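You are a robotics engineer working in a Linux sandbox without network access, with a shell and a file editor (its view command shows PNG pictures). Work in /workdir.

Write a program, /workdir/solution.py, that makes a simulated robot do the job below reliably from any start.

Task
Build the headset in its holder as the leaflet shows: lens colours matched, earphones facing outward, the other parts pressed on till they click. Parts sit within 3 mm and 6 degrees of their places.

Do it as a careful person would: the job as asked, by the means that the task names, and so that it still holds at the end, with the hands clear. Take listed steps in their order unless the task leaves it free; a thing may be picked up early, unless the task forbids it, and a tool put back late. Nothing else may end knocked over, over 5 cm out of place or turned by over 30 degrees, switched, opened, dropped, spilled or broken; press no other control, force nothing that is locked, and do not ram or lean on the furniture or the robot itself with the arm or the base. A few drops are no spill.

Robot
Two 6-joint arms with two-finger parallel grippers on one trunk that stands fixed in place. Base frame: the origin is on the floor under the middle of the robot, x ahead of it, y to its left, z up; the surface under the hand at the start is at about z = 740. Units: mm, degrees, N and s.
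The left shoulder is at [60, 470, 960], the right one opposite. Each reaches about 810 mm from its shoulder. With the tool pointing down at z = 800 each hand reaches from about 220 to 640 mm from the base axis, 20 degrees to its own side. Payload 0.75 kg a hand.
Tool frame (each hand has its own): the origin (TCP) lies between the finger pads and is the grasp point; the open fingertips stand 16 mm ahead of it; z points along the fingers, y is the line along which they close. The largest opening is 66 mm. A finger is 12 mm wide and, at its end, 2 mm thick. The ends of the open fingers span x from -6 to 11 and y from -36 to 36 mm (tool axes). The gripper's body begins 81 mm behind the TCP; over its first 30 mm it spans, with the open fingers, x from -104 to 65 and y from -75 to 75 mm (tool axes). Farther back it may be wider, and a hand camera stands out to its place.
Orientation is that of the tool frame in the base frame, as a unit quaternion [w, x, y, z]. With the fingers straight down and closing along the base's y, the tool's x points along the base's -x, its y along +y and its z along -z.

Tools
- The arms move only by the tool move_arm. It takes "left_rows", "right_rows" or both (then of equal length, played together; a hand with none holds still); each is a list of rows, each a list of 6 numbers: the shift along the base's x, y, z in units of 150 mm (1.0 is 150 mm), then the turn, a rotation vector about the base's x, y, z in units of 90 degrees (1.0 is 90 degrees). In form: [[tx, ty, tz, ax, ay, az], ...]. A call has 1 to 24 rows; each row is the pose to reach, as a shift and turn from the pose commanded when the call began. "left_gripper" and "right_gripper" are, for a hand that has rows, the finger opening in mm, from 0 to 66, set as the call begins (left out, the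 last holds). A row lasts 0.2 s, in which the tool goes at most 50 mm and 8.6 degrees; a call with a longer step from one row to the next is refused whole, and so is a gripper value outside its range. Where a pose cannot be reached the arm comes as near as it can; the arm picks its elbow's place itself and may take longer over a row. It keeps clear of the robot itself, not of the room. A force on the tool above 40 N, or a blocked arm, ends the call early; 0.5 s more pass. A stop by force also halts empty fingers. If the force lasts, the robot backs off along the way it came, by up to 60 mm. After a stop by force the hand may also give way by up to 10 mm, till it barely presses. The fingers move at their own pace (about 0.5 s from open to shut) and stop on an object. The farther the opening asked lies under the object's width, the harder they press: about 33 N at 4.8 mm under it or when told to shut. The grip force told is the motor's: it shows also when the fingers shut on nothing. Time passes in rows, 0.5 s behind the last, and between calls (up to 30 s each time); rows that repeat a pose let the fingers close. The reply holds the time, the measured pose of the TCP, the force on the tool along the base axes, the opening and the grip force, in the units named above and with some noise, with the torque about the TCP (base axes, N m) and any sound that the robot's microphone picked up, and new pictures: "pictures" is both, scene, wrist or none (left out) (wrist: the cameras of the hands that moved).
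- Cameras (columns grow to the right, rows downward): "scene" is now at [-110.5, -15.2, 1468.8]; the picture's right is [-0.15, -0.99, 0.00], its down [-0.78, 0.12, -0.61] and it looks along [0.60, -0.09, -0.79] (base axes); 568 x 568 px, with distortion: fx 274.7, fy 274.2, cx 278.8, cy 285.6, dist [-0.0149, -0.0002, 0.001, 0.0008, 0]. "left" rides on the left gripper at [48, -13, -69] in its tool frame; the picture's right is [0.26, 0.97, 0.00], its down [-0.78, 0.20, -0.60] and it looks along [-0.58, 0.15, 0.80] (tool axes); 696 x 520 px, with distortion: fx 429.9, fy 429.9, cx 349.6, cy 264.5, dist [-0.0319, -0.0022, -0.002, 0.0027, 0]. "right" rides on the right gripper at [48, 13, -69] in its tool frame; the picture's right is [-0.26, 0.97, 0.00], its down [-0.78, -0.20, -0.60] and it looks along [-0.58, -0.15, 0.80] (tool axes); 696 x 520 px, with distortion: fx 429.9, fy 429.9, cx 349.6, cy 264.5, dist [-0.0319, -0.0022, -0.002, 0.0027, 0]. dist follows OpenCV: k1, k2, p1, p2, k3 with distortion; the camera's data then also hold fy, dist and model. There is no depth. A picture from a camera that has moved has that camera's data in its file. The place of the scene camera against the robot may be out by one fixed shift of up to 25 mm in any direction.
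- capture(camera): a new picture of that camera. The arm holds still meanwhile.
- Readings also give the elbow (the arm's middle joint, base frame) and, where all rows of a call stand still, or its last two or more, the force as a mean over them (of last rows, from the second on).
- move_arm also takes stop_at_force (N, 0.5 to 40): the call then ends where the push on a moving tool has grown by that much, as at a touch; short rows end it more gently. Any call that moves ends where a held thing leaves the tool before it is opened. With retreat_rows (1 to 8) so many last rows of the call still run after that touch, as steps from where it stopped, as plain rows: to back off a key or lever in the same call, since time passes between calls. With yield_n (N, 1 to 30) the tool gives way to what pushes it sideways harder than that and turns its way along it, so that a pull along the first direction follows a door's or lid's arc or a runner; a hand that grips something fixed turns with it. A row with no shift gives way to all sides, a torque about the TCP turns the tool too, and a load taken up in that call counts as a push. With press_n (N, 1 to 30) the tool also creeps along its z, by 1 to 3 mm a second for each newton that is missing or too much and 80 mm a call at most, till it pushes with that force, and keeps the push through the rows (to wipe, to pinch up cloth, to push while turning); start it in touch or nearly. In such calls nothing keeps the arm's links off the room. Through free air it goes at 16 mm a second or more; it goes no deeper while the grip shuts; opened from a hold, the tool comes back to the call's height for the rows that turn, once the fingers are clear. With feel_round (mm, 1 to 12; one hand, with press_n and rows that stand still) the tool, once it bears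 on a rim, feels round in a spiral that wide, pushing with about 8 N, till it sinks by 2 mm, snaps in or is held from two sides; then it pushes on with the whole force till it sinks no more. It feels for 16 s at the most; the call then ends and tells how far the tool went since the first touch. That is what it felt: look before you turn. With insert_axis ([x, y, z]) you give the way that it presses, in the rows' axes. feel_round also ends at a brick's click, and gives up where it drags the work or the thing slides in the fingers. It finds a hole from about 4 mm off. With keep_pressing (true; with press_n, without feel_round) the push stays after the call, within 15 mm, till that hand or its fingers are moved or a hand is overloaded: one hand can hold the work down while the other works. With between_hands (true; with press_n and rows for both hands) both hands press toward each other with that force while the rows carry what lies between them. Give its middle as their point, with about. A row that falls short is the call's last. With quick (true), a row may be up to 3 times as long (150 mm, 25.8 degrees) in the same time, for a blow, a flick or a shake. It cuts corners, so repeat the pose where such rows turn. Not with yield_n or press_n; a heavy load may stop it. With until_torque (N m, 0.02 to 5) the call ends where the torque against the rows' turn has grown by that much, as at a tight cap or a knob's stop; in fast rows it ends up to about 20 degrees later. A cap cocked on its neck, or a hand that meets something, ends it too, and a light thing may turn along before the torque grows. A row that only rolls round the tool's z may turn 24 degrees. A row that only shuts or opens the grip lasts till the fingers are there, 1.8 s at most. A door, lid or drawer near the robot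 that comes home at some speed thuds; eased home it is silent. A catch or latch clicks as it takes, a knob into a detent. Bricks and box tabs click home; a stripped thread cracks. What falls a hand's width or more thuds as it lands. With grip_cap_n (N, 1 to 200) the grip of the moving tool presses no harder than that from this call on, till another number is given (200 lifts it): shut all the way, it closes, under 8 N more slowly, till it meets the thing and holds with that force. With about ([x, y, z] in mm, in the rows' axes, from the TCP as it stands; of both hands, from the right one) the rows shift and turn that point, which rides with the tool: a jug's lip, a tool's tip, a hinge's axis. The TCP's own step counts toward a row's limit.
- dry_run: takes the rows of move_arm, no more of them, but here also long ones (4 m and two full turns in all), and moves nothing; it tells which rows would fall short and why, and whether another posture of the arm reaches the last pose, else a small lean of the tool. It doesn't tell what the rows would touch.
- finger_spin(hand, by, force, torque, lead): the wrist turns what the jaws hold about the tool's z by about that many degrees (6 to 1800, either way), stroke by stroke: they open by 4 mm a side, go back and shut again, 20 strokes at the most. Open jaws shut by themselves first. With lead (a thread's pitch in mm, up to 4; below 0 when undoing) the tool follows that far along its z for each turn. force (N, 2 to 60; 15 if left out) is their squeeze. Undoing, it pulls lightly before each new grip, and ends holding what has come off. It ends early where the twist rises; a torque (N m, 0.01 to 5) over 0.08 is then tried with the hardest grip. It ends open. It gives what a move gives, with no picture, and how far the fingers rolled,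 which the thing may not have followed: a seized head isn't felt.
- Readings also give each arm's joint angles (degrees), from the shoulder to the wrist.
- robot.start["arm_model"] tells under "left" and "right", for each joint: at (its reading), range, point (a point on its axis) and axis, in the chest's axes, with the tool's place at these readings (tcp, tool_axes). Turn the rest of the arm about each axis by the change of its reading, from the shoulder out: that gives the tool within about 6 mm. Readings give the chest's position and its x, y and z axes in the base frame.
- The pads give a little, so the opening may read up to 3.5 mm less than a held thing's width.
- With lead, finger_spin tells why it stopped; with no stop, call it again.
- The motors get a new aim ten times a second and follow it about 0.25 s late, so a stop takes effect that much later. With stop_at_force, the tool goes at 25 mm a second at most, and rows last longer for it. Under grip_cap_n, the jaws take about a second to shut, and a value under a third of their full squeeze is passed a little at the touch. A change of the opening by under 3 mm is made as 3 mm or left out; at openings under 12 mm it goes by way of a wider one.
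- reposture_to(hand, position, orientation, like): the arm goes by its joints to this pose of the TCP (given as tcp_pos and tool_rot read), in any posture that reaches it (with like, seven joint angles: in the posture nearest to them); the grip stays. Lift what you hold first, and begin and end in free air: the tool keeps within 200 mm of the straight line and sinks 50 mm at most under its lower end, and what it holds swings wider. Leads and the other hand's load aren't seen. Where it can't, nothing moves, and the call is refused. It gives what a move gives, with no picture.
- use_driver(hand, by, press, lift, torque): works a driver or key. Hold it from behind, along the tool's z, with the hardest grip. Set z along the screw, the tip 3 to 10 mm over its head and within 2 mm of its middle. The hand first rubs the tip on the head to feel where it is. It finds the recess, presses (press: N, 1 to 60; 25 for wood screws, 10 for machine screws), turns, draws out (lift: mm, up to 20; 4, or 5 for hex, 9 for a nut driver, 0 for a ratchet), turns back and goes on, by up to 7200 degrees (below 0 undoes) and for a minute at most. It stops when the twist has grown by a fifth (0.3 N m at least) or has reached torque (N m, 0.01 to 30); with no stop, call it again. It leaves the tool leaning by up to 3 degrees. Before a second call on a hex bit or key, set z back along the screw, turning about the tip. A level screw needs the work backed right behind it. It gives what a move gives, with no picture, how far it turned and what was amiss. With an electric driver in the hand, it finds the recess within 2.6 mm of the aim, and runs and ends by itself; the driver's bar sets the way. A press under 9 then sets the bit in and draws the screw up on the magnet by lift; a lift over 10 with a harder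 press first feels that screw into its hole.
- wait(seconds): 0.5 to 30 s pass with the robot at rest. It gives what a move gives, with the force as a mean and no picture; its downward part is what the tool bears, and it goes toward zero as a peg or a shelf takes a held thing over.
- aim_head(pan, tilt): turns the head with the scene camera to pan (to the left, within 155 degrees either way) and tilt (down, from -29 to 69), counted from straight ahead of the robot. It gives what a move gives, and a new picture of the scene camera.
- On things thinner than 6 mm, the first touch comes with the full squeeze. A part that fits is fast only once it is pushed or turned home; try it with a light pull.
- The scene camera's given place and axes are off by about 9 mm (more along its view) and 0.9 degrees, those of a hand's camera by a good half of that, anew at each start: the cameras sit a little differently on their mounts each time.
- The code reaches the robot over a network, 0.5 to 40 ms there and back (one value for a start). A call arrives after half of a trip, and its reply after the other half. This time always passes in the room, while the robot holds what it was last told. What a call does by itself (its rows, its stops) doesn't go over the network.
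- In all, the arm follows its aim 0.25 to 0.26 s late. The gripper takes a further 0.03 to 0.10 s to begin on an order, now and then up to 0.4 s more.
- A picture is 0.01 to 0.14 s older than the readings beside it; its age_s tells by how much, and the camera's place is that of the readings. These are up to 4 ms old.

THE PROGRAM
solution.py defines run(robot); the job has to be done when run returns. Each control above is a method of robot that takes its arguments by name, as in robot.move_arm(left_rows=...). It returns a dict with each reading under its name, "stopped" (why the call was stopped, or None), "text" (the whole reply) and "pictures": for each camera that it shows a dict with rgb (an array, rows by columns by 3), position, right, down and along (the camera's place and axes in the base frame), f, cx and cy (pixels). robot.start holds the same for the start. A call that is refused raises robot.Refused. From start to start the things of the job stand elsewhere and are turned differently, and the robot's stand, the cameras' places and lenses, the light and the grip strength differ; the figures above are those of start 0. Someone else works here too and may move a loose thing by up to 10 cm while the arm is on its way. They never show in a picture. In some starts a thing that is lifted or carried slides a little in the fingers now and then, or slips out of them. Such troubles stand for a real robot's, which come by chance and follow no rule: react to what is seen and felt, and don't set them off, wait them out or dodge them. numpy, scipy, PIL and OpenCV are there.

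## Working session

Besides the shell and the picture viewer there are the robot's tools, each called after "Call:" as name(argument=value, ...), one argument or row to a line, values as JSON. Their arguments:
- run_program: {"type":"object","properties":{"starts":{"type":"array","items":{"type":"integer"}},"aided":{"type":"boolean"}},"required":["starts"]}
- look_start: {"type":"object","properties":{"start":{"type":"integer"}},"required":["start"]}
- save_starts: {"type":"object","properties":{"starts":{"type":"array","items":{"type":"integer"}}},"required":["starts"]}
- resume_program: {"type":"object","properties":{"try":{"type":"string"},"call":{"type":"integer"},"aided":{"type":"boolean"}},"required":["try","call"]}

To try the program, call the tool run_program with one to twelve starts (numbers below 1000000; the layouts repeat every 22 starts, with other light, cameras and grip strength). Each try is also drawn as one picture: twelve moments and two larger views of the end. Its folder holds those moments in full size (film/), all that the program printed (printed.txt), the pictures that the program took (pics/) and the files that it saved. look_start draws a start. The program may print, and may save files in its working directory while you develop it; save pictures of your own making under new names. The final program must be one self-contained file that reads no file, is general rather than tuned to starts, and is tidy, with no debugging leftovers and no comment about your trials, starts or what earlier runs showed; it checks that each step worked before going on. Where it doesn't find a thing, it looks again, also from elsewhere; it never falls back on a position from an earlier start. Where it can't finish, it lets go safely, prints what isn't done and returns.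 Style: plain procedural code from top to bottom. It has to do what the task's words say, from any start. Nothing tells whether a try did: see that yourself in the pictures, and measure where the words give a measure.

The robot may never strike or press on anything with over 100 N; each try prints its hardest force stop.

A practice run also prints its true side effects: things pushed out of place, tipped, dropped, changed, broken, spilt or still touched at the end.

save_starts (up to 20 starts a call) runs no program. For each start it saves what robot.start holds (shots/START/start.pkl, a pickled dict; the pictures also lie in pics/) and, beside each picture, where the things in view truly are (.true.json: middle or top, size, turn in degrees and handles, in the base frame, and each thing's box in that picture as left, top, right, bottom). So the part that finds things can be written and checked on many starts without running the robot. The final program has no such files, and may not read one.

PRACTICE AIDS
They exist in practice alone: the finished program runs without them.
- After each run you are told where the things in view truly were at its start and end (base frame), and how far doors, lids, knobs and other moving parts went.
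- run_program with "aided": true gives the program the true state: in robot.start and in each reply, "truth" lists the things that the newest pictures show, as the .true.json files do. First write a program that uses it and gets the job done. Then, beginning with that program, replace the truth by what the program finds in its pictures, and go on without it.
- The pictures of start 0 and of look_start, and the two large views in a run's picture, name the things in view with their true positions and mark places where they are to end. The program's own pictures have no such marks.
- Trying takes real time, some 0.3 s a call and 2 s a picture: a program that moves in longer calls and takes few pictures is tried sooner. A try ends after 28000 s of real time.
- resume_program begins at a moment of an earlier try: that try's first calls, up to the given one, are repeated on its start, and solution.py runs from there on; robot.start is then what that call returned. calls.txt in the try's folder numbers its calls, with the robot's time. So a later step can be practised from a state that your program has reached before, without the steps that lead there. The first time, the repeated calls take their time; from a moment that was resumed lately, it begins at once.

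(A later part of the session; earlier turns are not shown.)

```bash
cd /workdir && cat src/8work.py src/9fit.py dbg.py e6.py build.py
```

```text
# ---------------------------------------------------------------- getting to know the place


def find_body(robot):
    """Finds the body, its holder, the strap arms in their stand and the leaflet in a picture from the head."""
    camera = "scene camera"
    for pan, tilt in ((0, 45), (-15, 38), (15, 52)):
        view = prepare(take_in(robot.aim_head(pan=pan, tilt=tilt))["pictures"]["scene"])
        believe(camera, None, view["told"], [15, 15, 15, 1, 1, 1])
        survey_picture(view, camera)
        score, T = identify(view, camera, "body", guesses(view, camera, "body", [np.eye(4)]))
        if score > 0.4:
            lay("body", camera, T)
            believe("holder", "body", np.eye(4), [0.7, 0.7, 0.3, 0.2, 0.2, 0.4])
            for name, x in (("left strap arm", -80), ("right strap arm", -20)):
                believe(name, "holder", pose([x, -178, 4]), [0.3, 0.3, 0.2, 1, 1.5, 1.5])
            observe(view, camera, ["body", "holder"])
            find_leaflet(view, camera)
            return
    raise Trouble("the headset's body isn't to be seen")


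def calibrate(robot, hand):
    """Learns how a hand's camera sits from pictures of the fingers, and the arm's errors from pictures of the body."""
    side, seen, used = 1 - 2 * HANDS.index(hand), 0, []
    for x, y in ((330, 150), (380, 250), (300, 60)):
        if seen < 3 and turn_to(robot, hand, [x, where("body")[1, 3] + side * y, TABLE], 330, 10):
            for width in (20, 44, 66):
                grip(robot, hand, width)
                seen += observe(snap(robot, hand), hand + " camera", [hand]).get(hand, 0) > 0.5
    for distance, slant in ((330, 30), (230, 20), (230, 50)):
        if turn_to(robot, hand, where("body")[:3, 3] + 40 * Z, distance, slant, used):
            spot_parts(look(robot, hand)[0], hand + " camera", PARTS, 0.55)
            used.append(where(hand + " camera")[:3, 2])


def sweep(robot, hand, names, enough, slant, any_way_up=False):
    """Looks over a hand's side of the table for the parts that are missing."""
    side = 1 - 2 * HANDS.index(hand)
    for x, y in ((340, 90), (340, 320), (600, 320), (620, 90)):
        if not set(names) <= set(known()) and turn_to(robot, hand, [x, where("body")[1, 3] - 60 + side * y, TABLE], 340, slant):
            spot_parts(look(robot, hand)[0], hand + " camera", names, enough, any_way_up)


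def survey(robot):
    for hand in HANDS:
        raised = ARM[hand]["q"] - [0, 12, 0, 0, 0, 0]
        play(robot, hand, steps_along(hand, [commanded(hand), raised, PARKED]))
    find_body(robot)
    for hand in HANDS:
        calibrate(robot, hand)
        sweep(robot, hand, PARTS, 0.52, 25)
        park(robot, hand)
    BARE["planes"] = ConvexHull([where(name)[:2, 3] for name in known() if name != "leaflet"]).equations


# ---------------------------------------------------------------- taking and leaving parts

SLIP = np.array([0.6, 0.2, 0.6, 0.7, 2.0, 0.7])


def take(robot, name, hand, index):
    """Takes a part in one of its grasps and lifts it."""
    grasp, width = PARTS[name]["grasps"][index], PARTS[name]["widths"][index]
    park(robot, other(hand))
    travel(robot, hand, reading_for(hand, backed_off(where(name) @ grasp, HOVER)), min(width + OPEN_TO_TAKE, 66))
    doubt(name, [1, 1, 0, 0, 0, 0])
    if look(robot, hand)[1].get(name, 0) < FITS:
        forget(name)
        raise Trouble(f"the {name} isn't where it was")
    glide(robot, hand, backed_off(where(name) @ grasp, 22))
    look(robot, hand)
    glide(robot, hand, backed_off(where(name) @ grasp, 7))
    settle(robot, hand, where(name) @ grasp, 1.0)
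    grip(robot, hand, 0)
    if abs(ARM[hand]["width"] - width + 1.5) > 3.5:
        raise Trouble(f"the fingers missed the {name}")
    off = between(pose(PAD), relative(name, hand)[0] @ grasp @ pose(PAD)) * [1, 0, 1, 0, 1, 0]
    believe(name, hand, nudged(pose(PAD), off) @ inv(grasp @ pose(PAD)), [0] * 6)
    doubt(name, SLIP, PAD)
    glide(robot, hand, pose(40 * Z) @ where(hand), free=False)
    doubt(name, SLIP, PAD)
    if look(robot, hand)[1].get(name, 0) < FITS:
        raise Trouble(f"the {name} doesn't sit right in the fingers")


def tool_for(name, parent, T, height=0.0):
    """The pose of the hand that holds a part, for the part to be some way above a pose in some frame."""
    return where(parent) @ pose(height * Z) @ T @ inv(BELIEF["pose"][name])


def let_go(robot, name, hand, parent):
    """Opens the fingers and draws the hand back."""
    grip(robot, hand, min(ARM[hand]["width"] + OPEN_TO_LEAVE + 2, 66))
    attach(name, parent, [0.7, 0.7, 0.7, 1.5, 1.5, 1.5])
    glide(robot, hand, backed_off(where(hand), HOVER), free=False)


def set_down(robot, name, hand, T):
    """Sets a held part on the table."""
    travel(robot, hand, reading_for(hand, tool_for(name, None, T, 35)))
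    doubt(name, SLIP / 2, PAD)
    look(robot, hand)
    settle(robot, hand, tool_for(name, None, T, 5), 1.5, 2)
    glide(robot, hand, tool_for(name, None, T, -1), 3, free=False)
    let_go(robot, name, hand, None)
    lay(name, hand + " camera", pose([*where(name)[:2, 3] - T[:2, 3], 0]) @ T)
    if look(robot, hand)[1].get(name, 0) < FITS:
        forget(name)
# ---------------------------------------------------------------- fitting a part
# The joints are too soft to aim a part into a socket with half a millimetre of play. So the part is leant, set on the rim
# beside its place, slid along until its low side is caught, and only then set straight and pressed home.

ASIDE = 2.5


def leant(name, way):
    """The lean (rotation vector, degrees) with which a part is slid in some direction, and how much that raises it."""
    mouth = PARTS[name]["mouth"]
    if PARTS[name]["round"]:
        slope, raised = way * np.clip(2.0 / mouth, -0.19, 0.19), 0.0
    else:
        slope = np.sign(way) * np.clip(1.3 / mouth, -0.11, 0.11) * [1, name != "head band"]
        raised = np.ptp(np.abs(slope * mouth))
    return np.degrees([-slope[1], slope[0], 0]), raised


def off_place(T, shift, lean):
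    return nudged(T, np.r_[shift, lean])


def ways_to_slide(name, hand, T):
    """Level directions in which to slide a part into its place, the best first."""
    outward = (where("body") @ T)[:2, 3] - SHOULDER[hand][:2]
    outward /= norm(outward)
    if PARTS[name]["round"]:
        ways = np.array([apply(turn("z", a), [*outward, 0])[:2] for a in (0, 180, 40, -40, 140, -140)])
    else:
        ways = np.array([(1, 1), (1, -1), (-1, 1), (-1, -1)], float)
    tools = np.array([tool_for(name, "body", off_place(T, [*(-ASIDE * way), PARTS[name]["depth"]], leant(name, way)[0])) for way in ways])
    gaps = clearance(arm_points(hand, tools, hand_points(ARM[hand]["width"])), obstacles(name))
    along = ways @ outward / norm(ways)
    return ways[np.argsort(strain(hand, tools) + (np.maximum(4 - gaps, 0) / 2) ** 2 + 2 * (1 - np.abs(along)) - 0.2 * along)]


def off_by(name, T):
    return between(T, relative(name, "body")[0])


def catch(robot, name, hand, T, way):
    """Sets a held part on the rim of its place and slides it in."""
    depth, (lean, raised), (down, across) = PARTS[name]["depth"], leant(name, way), GENTLE.get(name.split()[-1], (6, 4))
    start = np.r_[-ASIDE * way, depth + raised]
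    glide(robot, hand, tool_for(name, "body", off_place(T, start + 7 * Z, lean)))
    look(robot, hand)
    settle(robot, hand, tool_for(name, "body", off_place(T, start + 3 * Z, lean)), 1.5, 2)
    note('  ready', way, lean, off_by(name, T))
    rows = np.arange(1, 21)
    sunk, loaded, slid, straight = (np.interp(rows, span, [0, 1]) for span in ((0, 3), (3, 6), (6, 13), (13, 20)))
    tools = [tool_for(name, "body", off_place(T, np.r_[way * (s * (ASIDE + 1) - ASIDE), start[2] + 3 - 3.5 * d - r * raised], lean * (1 - r)))
             for d, s, r in zip(sunk, slid, straight)]
    forces = [np.r_[across * s * way / norm(way), -down * n] for n, s in zip(loaded, slid)]
    for a, b in ((0, 6), (6, 13), (13, 20)):
        r = bear(robot, hand, tools[a:b], forces[a:b], BELIEF["pose"][name][:3, 3])
        note('  catch', b, off_by(name, T), r[hand + '_ft_force'])
    look(robot, hand)
    note('  seen', off_by(name, T), tr(name), tr('headset body'))


GENTLE = {"arm": (4, 1.5), "earphone": (4, 2), "band": (5, 2), "dial": (5, 2)}


def sink(robot, name, hand, T, height, force):
    """Leads a held part down to some height above its place, rocking it a little, while the push grows to some force."""
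    now = off_by(name, T)[2]
    count = 6 + int(abs(now - height) / 5)
    rock = min(1.0, 25 / np.abs(PARTS[name]["mouth"]).max())
    tools = [tool_for(name, "body", off_place(T, (now + (height - now) * t) * Z, rock * np.sin(np.pi * t) * np.r_[np.cos(7 * t), np.sin(7 * t), 0]))
             for t in np.linspace(0, 1, count + 1)[1:]]
    r = bear(robot, hand, tools, [-force * min(1, 0.6 + k / 8) * Z for k in range(count)], BELIEF["pose"][name][:3, 3])
    note('  sink', round(height, 1), force, off_by(name, T), r[hand + '_ft_force'], r.get('heard', ''))


def fit(robot, name, hand, T):
    """Brings a held part to its place and presses it home."""
    depth = PARTS[name]["depth"]
    travel(robot, hand, reading_for(hand, tool_for(name, "body", T, depth + 25)))
    doubt(name, SLIP / 2, PAD)
    look(robot, hand)
    mark('hover ' + name)
    ARM[hand]["clicked"] = False
    ways = ways_to_slide(name, hand, T)
    for way in ways[[0, 0, 1, 1, 2]]:
        catch(robot, name, hand, T, way)
        sink(robot, name, hand, T, depth - 2, 7)
        if depth > 10 and off_by(name, T)[2] < depth - 2:
            sink(robot, name, hand, T, 5, 4)
        for force in (12, 18, 24, 30) if len(PARTS[name]["press"]) else (6,):
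            if not ARM[hand]["clicked"] and (force < 15 or off_by(name, T)[2] < depth - 1):
                sink(robot, name, hand, T, off_by(name, T)[2] - 1, force)
        if ARM[hand]["clicked"] or off_by(name, T)[2] < 2:
            sink(robot, name, hand, T, 0, 3)
            look(robot, hand)
            note('  home', off_by(name, T), tr(name), tr('headset body'))
            let_go(robot, name, hand, "body")
            believe(name, "body", T, [0.3, 0.3, 0.3, 0.7, 0.7, 0.7])
            look(robot, hand)
            note('  left', off_by(name, T), tr(name), tr('headset body'))
            return
        look(robot, hand)
        note('  failed', off_by(name, T), tr(name), tr('headset body'))
        glide(robot, hand, tool_for(name, "body", T, depth + 10), free=False)
        doubt(name, SLIP / 2, PAD)
    raise Trouble(f"the {name} doesn't go in")
# ---- development only
import pickle,time,os,traceback
np.set_printoptions(precision=2,suppress=True,linewidth=200)
LOG=[]; NOTE=[]
class Spy:
    def __init__(s,r): s.r=r; s.start=r.start; s.Refused=r.Refused; s.n=0; s.last=r.start; s.keep('start',{},r.start)
    def keep(s,k,a,rep):
        LOG.append(('call',s.n,k,a,{x:(v if x!='pictures' else {c:{y:w for y,w in p.items() if y!='rgb'} for c,p in v.items()}) for x,v in rep.items()},{h:ARM[h].get('aim') for h in ARM}))
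    def __getattr__(s,k):
        def f(**a):
            s.n+=1; rep=getattr(s.r,k)(**a); s.keep(k,a,rep); s.last=rep; return rep
        return f
SPY=[None]
def note(*a):
    NOTE.append(f"[{SPY[0].n} {SPY[0].last.get('clock','')}] "+' '.join(str(x) for x in a))
def small():
    B=copy.deepcopy(BELIEF); B['cov']=B['cov'].astype(np.float32); return B,copy.deepcopy(ARM)
_observe=observe
def observe(view,camera,names):
    st=small(); f=_observe(view,camera,names)
    LOG.append(('observe',SPY[0].n,camera,names,st,f)); note('obs',camera,{k[:14]:round(v,2) for k,v in f.items()}); return f
def finish():
    pickle.dump(LOG,open('log.pkl','wb')); open('notes.txt','w').write('\n'.join(NOTE)+'\n')
def wrap(fn):
    def run(robot):
        SPY[0]=Spy(robot)
        try: fn(SPY[0])
        except Exception: note(traceback.format_exc()); print(traceback.format_exc()[-600:])
        finish()
    return run
def mark(tag): LOG.append(('mark',SPY[0].n,tag,small(),dict(BARE))); note('MARK',tag)
def tr(name):
    ts=[t for t in (SPY[0].last.get('truth') or []) if t['name'] in name]
    return [(t['centre'],t['yaw'],t['tilt']) for t in ts]
def said(r): return r['text'][:r['text'].find('clock')][:300] if 'clock' in r['text'] else r['text'][:300]
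def resume(robot,cands):
    """load the mark whose call fits robot.start best"""
    def sig(r):
        return np.r_[r['left_tcp_pos'],r['right_tcp_pos'],r['clock']*.02]
    best=None
    for run in cands:
        L=pickle.load(open(f'/workdir/runs/{run}/log.pkl','rb')); last=None
        for e in L:
            if e[0]=='call' and 'left_tcp_pos' in e[4]: last=e[4]
            if e[0]=='mark':
                d=norm(sig(last)-sig(robot.start))
                if best is None or d<=best[0]: best=(d,run,e)
    d,run,e=best; B,A=copy.deepcopy(e[3]); B['cov']=B['cov'].astype(float); BELIEF.update(B); ARM.update(A); BARE.update(e[4])
    note('resumed',run,e[1],e[2],round(d,2)); return e[2]
def extra(r):
    keep=[l for l in r['text'].split('\n') if not l.startswith(('left_','right_','chest','head pan','clock'))]
    return ' | '.join(keep)[:500]
def main(robot):
    if robot.start['clock']>1:
        tag=resume(robot,RUNS)
        for h in HANDS: ARM[h]['clicked']=False
    else:
        begin_belief(robot.start); survey(robot); note('missing',[n for n in PARTS if n not in known()]); mark('surveyed')
    for name in PARTS:
        if name not in known() or BELIEF['parent'][name]=='body': continue
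        try:
            if BELIEF['parent'][name] in HANDS:
                hand=BELIEF['parent'][name]; R=relative(name,'body')[0]; n=len(PARTS[name]['twins'])
                T=min((PARTS[name]['goal']@turn('z',360*k/n) for k in range(n)),key=lambda G:norm(between(G,R)[3:]))
            else:
              mark('begin '+name)
              for k in range(4):
                cost,hand,i,par,T=next_move(name); note('PLAN',name,round(cost,2),hand,i,par)
                if not np.isfinite(cost): raise Trouble('no way')
                take(robot,name,hand,i); note('held',ARM[hand]['width'],between(inv(PARTS[name]['grasps'][i]),BELIEF['pose'][name]))
                if par: break
                set_down(robot,name,hand,T); note('set down',name in known() and between(T,where(name)),tr(name))
            fit(robot,name,hand,T); print(name[:12],end=', ')
        except Trouble as e:
            note('TROUBLE',e); print('TROUBLE',e)
            if held_by(hand): return
RUNS=['010_start0','010_start5','010_start21']
run=wrap(main)
import glob,sys,os
src='\n\n'.join(open(f).read() for f in sorted(glob.glob('/workdir/src/[0-9]*.py')))
if open('/workdir/lib.py').read()!=src:
    open(f'/workdir/lib{os.getpid()}.tmp','w').write(src); os.replace(f'/workdir/lib{os.getpid()}.tmp','/workdir/lib.py')
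if __name__=='__main__' and len(sys.argv)>1:
    open('/workdir/solution.py','w').write(src+''.join('\n\n'+open(f).read() for f in sys.argv[1:] if f!='final'))
```

```bash
cd /workdir; cat rf_c2.py; cat ov.py; cat an7.py; ls runs
```

```text
from refit import *
def cushion(M=np.eye(4),X_=73.8,Y_=45.9,t=11.8,g=22.2,B=24.8,H=36.8,r=4.2):
    walls=[(-X_,X_,Y_-t,Y_),(-X_,-X_+t,-Y_,Y_),(X_-t,X_,-Y_,Y_),(-X_,-g,-Y_,-Y_+t),(g,X_,-Y_,-Y_+t)]
    s=[]
    for a,b,c,d in walls:
        s.append((BLACK,apply(M,box(a,b,c,d,0,B))))
        s.append(((62,61,62),apply(M,rounded((b-a)/2,(d-c)/2,5,(1,B),(0,B+3),(0,H-r),(.3*r,H-.3*r),(r,H))+[(a+b)/2,(c+d)/2,0])))
    return s
ims=[]
for run,n in (('014_start0',238),('014_start0',241),('014_start2',218),('014_start2',239),('014_start5',214),('014_start21',240)):
    L,view=load_run(run); e=[e for e in L if e[0]=='observe' and e[1]==n][0]; v=view(n,e[2]); res=[]
    if n==241: e2=[e for e in L if e[0]=='observe' and e[1]==238][0]
    for s in np.arange(.6,1.01,.04):
        restore(e[4])
        if n==241: believe('face cushion','right',e2[4][0]['pose']['face cushion'],[1,.3,1,1,3,1])
        G=BELIEF['pose']['face cushion']; M=inv(G)@np.diag([1,s,1,1])@G
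        MODELS['face cushion']=shape(*cushion(M))
        f=fit_picture(v,e[2],['face cushion'])['face cushion']; res.append((f,s,overlay(v,e[2],['face cushion']),between(G,BELIEF['pose']['face cushion'])))
    f,s,im,d=max(res,key=lambda r:r[0]); print(run,n,e[4][1][e[2].split()[0]]['width'],round(s,2),round(f,2),d,[round(r[0],2) for r in res])
    ims.append((255*(im/255.)**.6).astype(np.uint8))
cv2.imwrite('v/a.png',np.vstack([np.hstack(ims[i:i+2]) for i in range(0,len(ims)-1,2)]))
# ov.py out run:call[:refit] ... -> overlays of the belief before (or after refit) at observe calls
from dv import *
import sys
ims=[]; cache={}
for a in sys.argv[2:]:
    run,n,*opt=a.split(':'); n=int(n)
    if run not in cache: cache[run]=load_run(run)
    L,view=cache[run]
    e=[e for e in L if e[0]=='observe' and e[1]==n][0]; restore(e[4]); v=view(n,e[2])
    f=e[5]
    if 'f' in opt: f=fit_picture(v,e[2],e[3])
    if 'o' in opt: f=observe(v,e[2],e[3])
    im=overlay(v,e[2]) if 'raw' not in opt else np.clip(v['rgb'][...,::-1],0,255).astype(np.uint8)
    if 'g' in opt: im=(255*(im/255.)**.5).astype(np.uint8)
    cv2.putText(im,a,(5,15),0,.5,(0,255,255)); ims.append(im); print(a,{k:round(x,2) for k,x in f.items()})
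while len(ims)%2 and len(ims)>1: ims.append(0*ims[0])
cv2.imwrite(sys.argv[1],np.vstack([np.hstack(ims[i:i+2]) for i in range(0,len(ims),2)]))
import pickle,sys
L=pickle.load(open(f'runs/{sys.argv[1]}/log.pkl','rb')); last={}
for e in L:
    if e[0]=='call':
        for t in e[4].get('truth') or []:
            if sys.argv[2] in t['name']:
                k=(t['name'],tuple(t['centre']),t['yaw'],t['tilt'])
                if k not in last: last[k]=1; print(e[1],k)
        if e[4].get('heard'): print(e[1],'heard',e[4]['heard'])
002_start1
004_start0
005_start0
006_start5
007_start5
007_start7
007_start8
008_start0
008_start1
008_start18
008_start2
008_start3
008_start8
009_start0
009_start2
010_start0
010_start21
010_start5
011_start0
012_start0
013_start0
014_start0
014_start2
014_start21
014_start5
```

View /workdir/runs/014_start2/film.png

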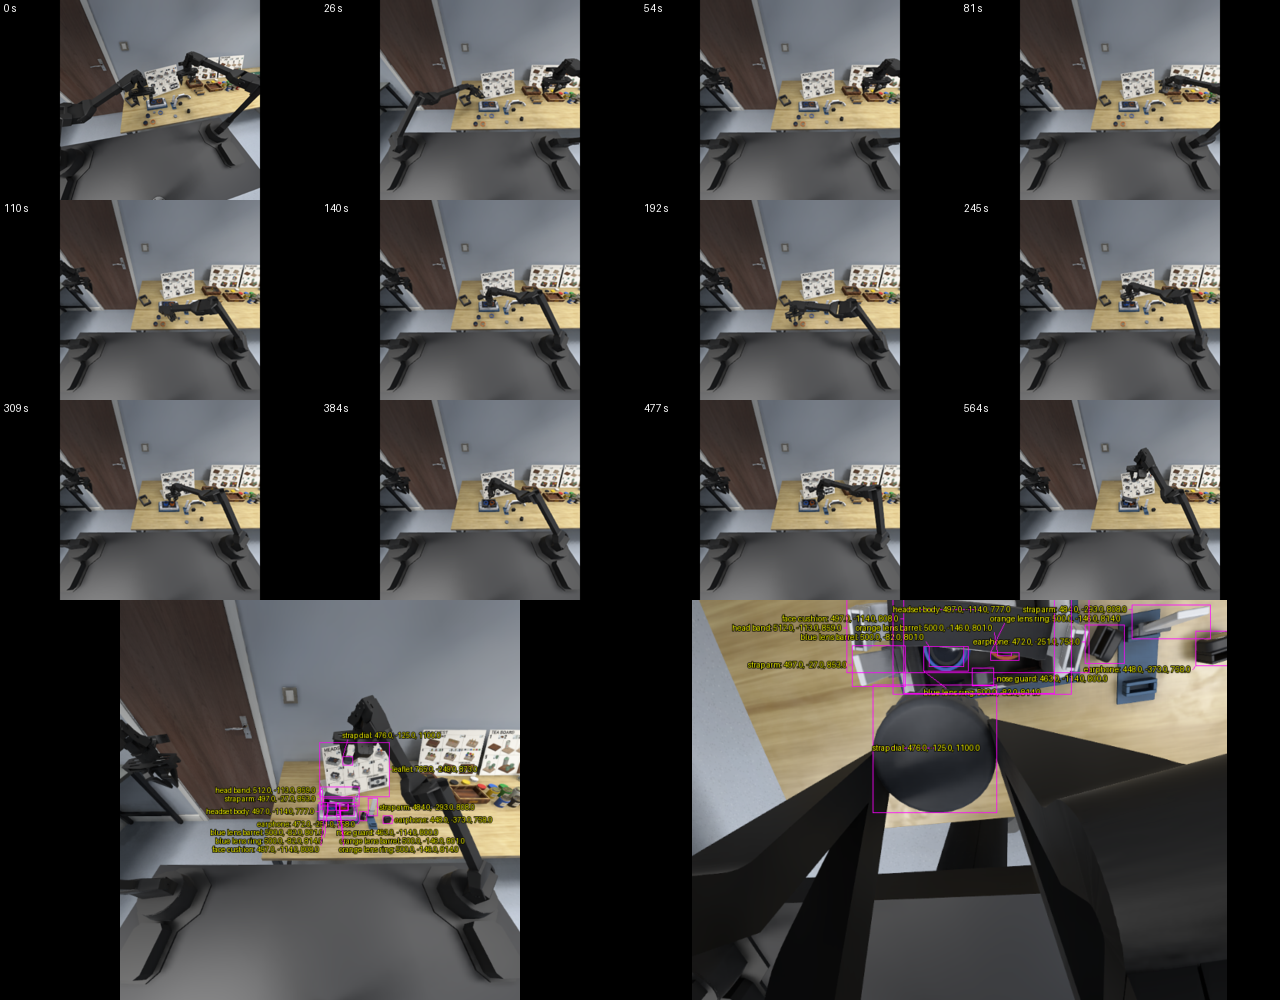

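```bash
cd /workdir && grep -v " obs " runs/014_start2/notes.txt | cut -c1-230 | sed -n '1,200p' | tail -75; cat dv.py
```

```text
[241 ] MARK hover face cushion
[245 362.8]   ready [1. 1.] [-1.01  1.62  0.  ] [-0.83 -1.84 11.03 -0.84  1.48 -0.16]
[246 364.7]   catch 6 [-0.53 -2.22  3.56 -0.62  1.38 -0.04] [-3.0, -1.6, 4.3]
[247 366.9]   catch 13 [ 1.23  0.08  3.02 -1.16  1.87 -0.45] [1.6, -0.6, 9.4]
[248 369.0]   catch 20 [ 1.18 -0.24  2.2  -0.17  0.49 -0.34] [8.1, 4.3, 5.1]
[249 ]   seen [ 0.64 -1.9   2.96 -0.07  0.2  -0.29] [([498.0, -114.0, 808.0], -90.0, 0)] [([498.0, -114.0, 777.0], -90.0, 0)]
[250 371.6]   sink 3 7 [ 0.61 -1.94  2.66 -0.43  0.22 -0.26] [-10.9, -7.7, 7.8] 
[251 373.5]   sink 1.7 12 [ 1.17 -2.02  1.93 -0.55 -0.26 -0.26] [-7.4, -6.6, 12.9] 
[252 375.5]   sink 0.9 18 [ 1.41 -2.36  0.79 -0.67 -0.48  0.05] [-7.6, -5.3, 16.8] 
[253 377.4]   sink -0.2 24 [ 1.67 -2.43  0.42 -0.79 -0.66  0.1 ] [-7.2, -5.1, 23.3] 
[254 379.4]   sink -0.6 30 [ 2.04 -2.65 -0.27 -1.13 -0.99  0.3 ] [-6.8, -4.7, 27.9] 
[255 381.3]   sink 0 3 [ 0.56 -2.11  2.16 -0.27 -0.04 -0.07] [-11.7, -8.0, 6.3] 
[256 ]   home [ 0.69 -2.15  3.05  0.62  0.06 -0.31] [([498.0, -114.0, 808.0], -90.0, 0)] [([498.0, -114.0, 777.0], -90.0, 0)]
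[259 ]   left [-0.08 -0.61  0.59 -0.28 -0.17 -0.49] [([497.0, -114.0, 808.0], -90.0, 0)] [([498.0, -114.0, 777.0], -90.0, 0)]
[259 ] MARK begin left strap arm
[259 ] PLAN left strap arm 1.13 right 15 body
[268 ] held 4.8 [-0.28  0.25 -0.54 -0.61 -0.14 -0.12]
[271 ] MARK hover left strap arm
[274 406.6]   ready [-1. -1.] [ 6.3  -6.21  0.  ] [ 2.62  3.94 21.74  6.7  -6.19  0.1 ]
[275 408.6]   catch 6 [ 0.31  0.6  15.64  6.13 -5.69 -0.2 ] [0.4, 3.0, 1.9]
[276 410.7]   catch 13 [-1.58 -2.41 12.65  5.91 -5.9  -0.04] [9.0, 10.3, -1.9]
[277 412.9]   catch 20 [-3.13 -3.03 13.07 -0.14  0.65  0.09] [-6.1, -6.3, -1.0]
[278 ]   seen [-2.11 -1.8  12.55 -0.16  0.77 -0.08] [([495.0, -30.0, 865.0], -89.0, 1), ([477.0, -293.0, 808.0], 0.0, 0)] [([497.0, -116.0, 777.0], -90.0, 0)]
[279 415.6]   sink 16 7 [-3.45 -1.65  5.73 -0.41  0.94  0.15] [-5.2, -7.6, -1.7] 
[280 417.5]   sink 5 4 [-3.28 -1.03  0.62 -0.45  0.53 -0.11] [-6.1, -8.6, -0.2] 
[281 419.5]   sink -0.4 12 [-2.52  0.33  0.2  -0.02  0.09  0.38] [-5.3, -6.3, 12.1] 
[282 421.5]   sink -0.8 18 [-2.49  0.52 -0.01 -0.18  0.21  0.37] [-4.0, -5.7, 17.0] 
[283 423.4]   sink -1.0 24 [-2.65 -0.11 -0.24 -0.17  0.25  0.1 ] [-5.9, -6.3, 21.0] 
[284 425.4]   sink -1.2 30 [-2.86 -0.49 -0.59 -0.17  0.26  0.13] [-4.2, -5.0, 23.9] 
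[285 427.6]   sink 0 3 [-1.9   0.36  0.55  0.07  0.18  0.28] [-6.5, -8.4, 1.4] 
[286 ]   home [-2.47  0.12  0.85  0.11  0.17  0.33] [([495.0, -28.0, 853.0], -89.0, 2), ([477.0, -293.0, 808.0], 0.0, 0)] [([497.0, -115.0, 777.0], -90.0, 0)]
[289 ]   left [ 0.08 -0.29  0.05 -0.51  0.36  1.17] [([498.0, -28.0, 853.0], -89.0, 0), ([477.0, -293.0, 808.0], 0.0, 0)] [([497.0, -115.0, 777.0], -90.0, 0)]
[289 ] MARK begin right strap arm
[289 ] PLAN right strap arm 0.58 right 12 body
[292 ] TROUBLE the right strap arm isn't where it was
[292 ] MARK begin left earphone
[292 ] PLAN left earphone 2.7 right 87 body
[293 445.9] TROUBLE the right arm stopped: stopped in row 15 (right hand): the force on the tool passed its limit at 40 N (the readings are from after the stop); the commanded pose is now the measured one
[293 445.9] MARK begin right earphone
[293 445.9] PLAN right earphone 0.47 right 180 body
[305 ] held 32.9 [ 0.12 -0.56 -0.39  0.52 -0.35 -0.03]
[307 ] MARK hover right earphone
[311 463.7]   ready [1. 1.] [ 6.3  -6.21  0.  ] [-3.07 -1.01 84.81  6.45 -6.1   0.16]
[312 465.6]   catch 6 [-4.38 -2.9  79.85  5.99 -5.82  0.12] [0.8, 0.0, 1.5]
[313 467.8]   catch 13 [-1.44  1.77 76.82  5.77 -5.42  0.06] [-7.5, -3.7, -2.0]
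[314 469.9]   catch 20 [-1.83  2.82 76.35 -0.22  0.65 -0.1 ] [-7.7, -6.0, -2.3]
[315 ]   seen [-1.84  3.1  76.75 -0.33  0.43 -0.14] [([448.0, -373.0, 758.0], 10.0, 0), ([496.0, -205.0, 931.0], -90.0, 1)] [([497.0, -115.0, 777.0], -90.0, 0)]
[316 472.1]   sink 76.5 7 [-3.89 -0.96 70.25 -0.97  1.64 -0.  ] [-8.3, -4.9, -1.9] 
[317 476.7]   sink 5 4 [-2.69 -0.25  4.17 -0.16  0.8   0.07] [1.0, 0.7, 2.2] 
[318 478.6]   sink 3.2 6 [-5.61 -2.24 -2.8  -0.94  1.31  0.14] [-5.5, -4.1, 0.2] 
[319 480.6]   sink 0 3 [-3.87 -1.24 -2.51 -0.65  0.77  0.03] [-6.6, -4.7, -1.7] 
[320 ]   home [-4.21 -1.24 -2.18 -0.53  0.6   0.07] [([448.0, -373.0, 758.0], 10.0, 0), ([493.0, -208.0, 852.0], -90.0, 1)] [([497.0, -115.0, 777.0], -90.0, 0)]
[323 ]   left [ 0.  0.  0.  0.  0. -0.] [([448.0, -373.0, 758.0], 10.0, 0), ([472.0, -251.0, 758.0], -120.0, 0)] [([497.0, -115.0, 777.0], -90.0, 0)]
[323 ] MARK begin head band
[323 ] PLAN head band 3.02 right 120 body
[335 ] held 29.1 [ 0.05 -0.05 -0.64  0.18  0.3  -0.18]
[339 ] MARK hover head band
[343 514.7]   ready [1. 1.] [ 0.   -6.21  0.  ] [-3.33 -0.88 22.05 -0.38 -6.37 -0.34]
[344 516.6]   catch 6 [-4.24 -1.35 14.55  0.15 -6.03 -0.2 ] [-0.4, -1.1, 4.5]
[345 518.8]   catch 13 [-1.26  2.72 14.56 -0.08 -5.82 -0.07] [-3.0, -4.2, 4.1]
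[346 521.0]   catch 20 [ 0.14  1.99 15.6   0.32  0.06 -0.49] [0.5, -0.3, -0.2]
[347 ]   seen [ 0.2   1.97 15.6   0.3   0.03 -0.56] [([497.0, -114.0, 960.0], 89.0, 0)] [([497.0, -115.0, 777.0], -90.0, 0)]
[348 523.1]   sink 14 7 [-0.08 -0.87 13.94  1.03  0.34 -0.9 ] [-2.5, -3.8, 6.9] 
[349 525.3]   sink 5 4 [ 1.06  2.37 12.91  1.34 -1.01 -0.33] [-0.6, -2.9, 7.8] 
[350 527.2]   sink 11.9 12 [-0.83 -0.06 10.5   1.85  0.64 -1.04] [-1.2, -1.4, 9.4] 
[351 529.2]   sink 9.5 18 [-2.18 -1.66  0.5   2.05  1.77 -1.37] [-0.9, -2.3, 11.4] 
[352 531.7]   sink -0.5 24 [ -0.59  -8.36 -15.42   2.68   2.77  -2.7 ] [-0.2, -4.6, 15.6] 
[353 533.7]   sink -16.4 30 [  0.45  -8.8  -29.38   4.31   3.14  -3.18] [-0.9, -5.0, 20.7] 
[354 536.9]   sink 0 3 [ 0.13 -6.4  -6.9  -0.76  0.81 -1.37] [0.8, -0.3, -4.4] 
[355 ]   home [-0.59 -6.38 -7.56 -0.76  0.92 -1.38] [([498.0, -113.0, 939.0], 94.0, 13)] [([497.0, -114.0, 777.0], -90.0, 0)]
[358 ]   left [-0. -0.  0. -0.  0.  0.] [([512.0, -113.0, 859.0], 75.0, 168)] [([497.0, -114.0, 777.0], -90.0, 0)]
[358 ] MARK begin strap dial
[358 ] PLAN strap dial 1.14 right 1837 body
[370 ] held 32.5 [ 0.08 -0.71  0.48  0.9   3.23  0.17]
[372 563.7] TROUBLE the right arm stopped: out of reach
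import build
from lib import *
import lib,pickle,json,time
from dev import draw,tile
np.set_printoptions(precision=2,suppress=True,linewidth=190)
def shot(s):
    d=pickle.load(open(f'shots/{s}/start.pkl','rb')); T={}
    for c in ['scene','left','right']:
        for t in json.load(open(f'shots/{s}/pics/000_{c}.true.json'))['things']: T[(t['name'],tuple(t['centre']))]=t
    return d,list(T.values())
def overlay(view,cam,names=None,sc=1,crop=None):
    members,scene,up=scene_of(cam)
    e=outline(view,scene,up,[i for i,n in enumerate(members) if n and (names is None or n in names)],5)
    tr=None
    if len(e['pixels']):
        s,a=edge_matches(view,e,3); tr=pull(s,a,np.zeros(len(s)),1)[1]
    im=draw(view,e,sc,tr,crop)
    return im[::-1,::-1].copy() if cam=='scene camera' else im
def featim(view,rot=True):
    f=view['features']; im=f@np.array([[0,160,0],[255,255,255],[255,0,0],[0,128,255]],np.float32)+(1-view['free'])[...,None]*[60,0,60]
    im=np.clip(im,0,255).astype(np.uint8)
    return im[::-1,::-1].copy() if rot else im
import glob,cv2
def load_run(run):
    """log entries, and for each capture call number its view"""
    L=pickle.load(open(f'runs/{run}/log.pkl','rb'))
    files={c:sorted(glob.glob(f'runs/{run}/pics/*_{c}.png'),key=lambda f:int(f.split('/')[-1].split('_')[0])) for c in('left','right','scene')}
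    pics={}
    for e in L:
        if e[0]=='call':
            for c,p in (e[4].get('pictures') or {}).items():
                if files[c]: pics[e[1],c]=(files[c].pop(0),p)
    def view(n,c):
        c=c.split()[0]
        while (n,c) not in pics: n-=1
        f,p=pics[n,c]; return prepare({**p,'rgb':cv2.imread(f)[...,::-1]})
    return L,view
def restore(st):
    B,A=copy.deepcopy(st); B['cov']=B['cov'].astype(float); BELIEF.clear(); BELIEF.update(B); ARM.clear(); ARM.update(A)
def truths(L,n=10**9):
    T={}
    for e in L:
        if e[0]=='call' and e[1]<=n:
            for t in e[4].get('truth') or []: T[t['name'],tuple(np.round(np.array(t['centre'])/8))]=t
    return list(T.values())
def centre(name):
    p=MODELS[name]['points']; return apply(where(name),(p.min(0)+p.max(0))/2)
def world(s):
    """belief set from the truth of a saved start"""
    d,TR=shot(s); begin_belief(d)
    for h in HANDS: ARM[h]['q']=PARKED.copy()
    b=[t for t in TR if t['name']=='headset body'][0]
    believe('body',None,pose([*b['centre'][:2],740]),[0]*6); believe('holder','body',np.eye(4),[0]*6)
    for n,x in (('left strap arm',-80),('right strap arm',-20)): believe(n,'holder',pose([x,-178,4]),[0]*6)
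    l=[t for t in TR if t['name']=='leaflet']
    believe('leaflet',None,pose([*l[0]['centre'][:2],740])@turn('z',l[0]['yaw']+90)@pose([-86,0,0]) if l else pose([b['centre'][0]+200,b['centre'][1],740]),[0]*6)
    for t in TR:
        n=t['name']
        if n=='earphone': n='right earphone' if 'left earphone' in known() else 'left earphone'
        if n in PARTS:
            T=turn('z',t['yaw'])@rests(n)[0]; believe(n,None,pose(np.r_[(t['centre']-middle(n,T))[:2],740])@T,[0]*6)
    BARE['planes']=ConvexHull([where(n)[:2,3] for n in known() if n!='leaflet']).equations
    return [n for n in PARTS if n not in known()]
def lean_of(T): return int(np.degrees(np.arccos(np.clip(-T[2,2],-1,1))))
```

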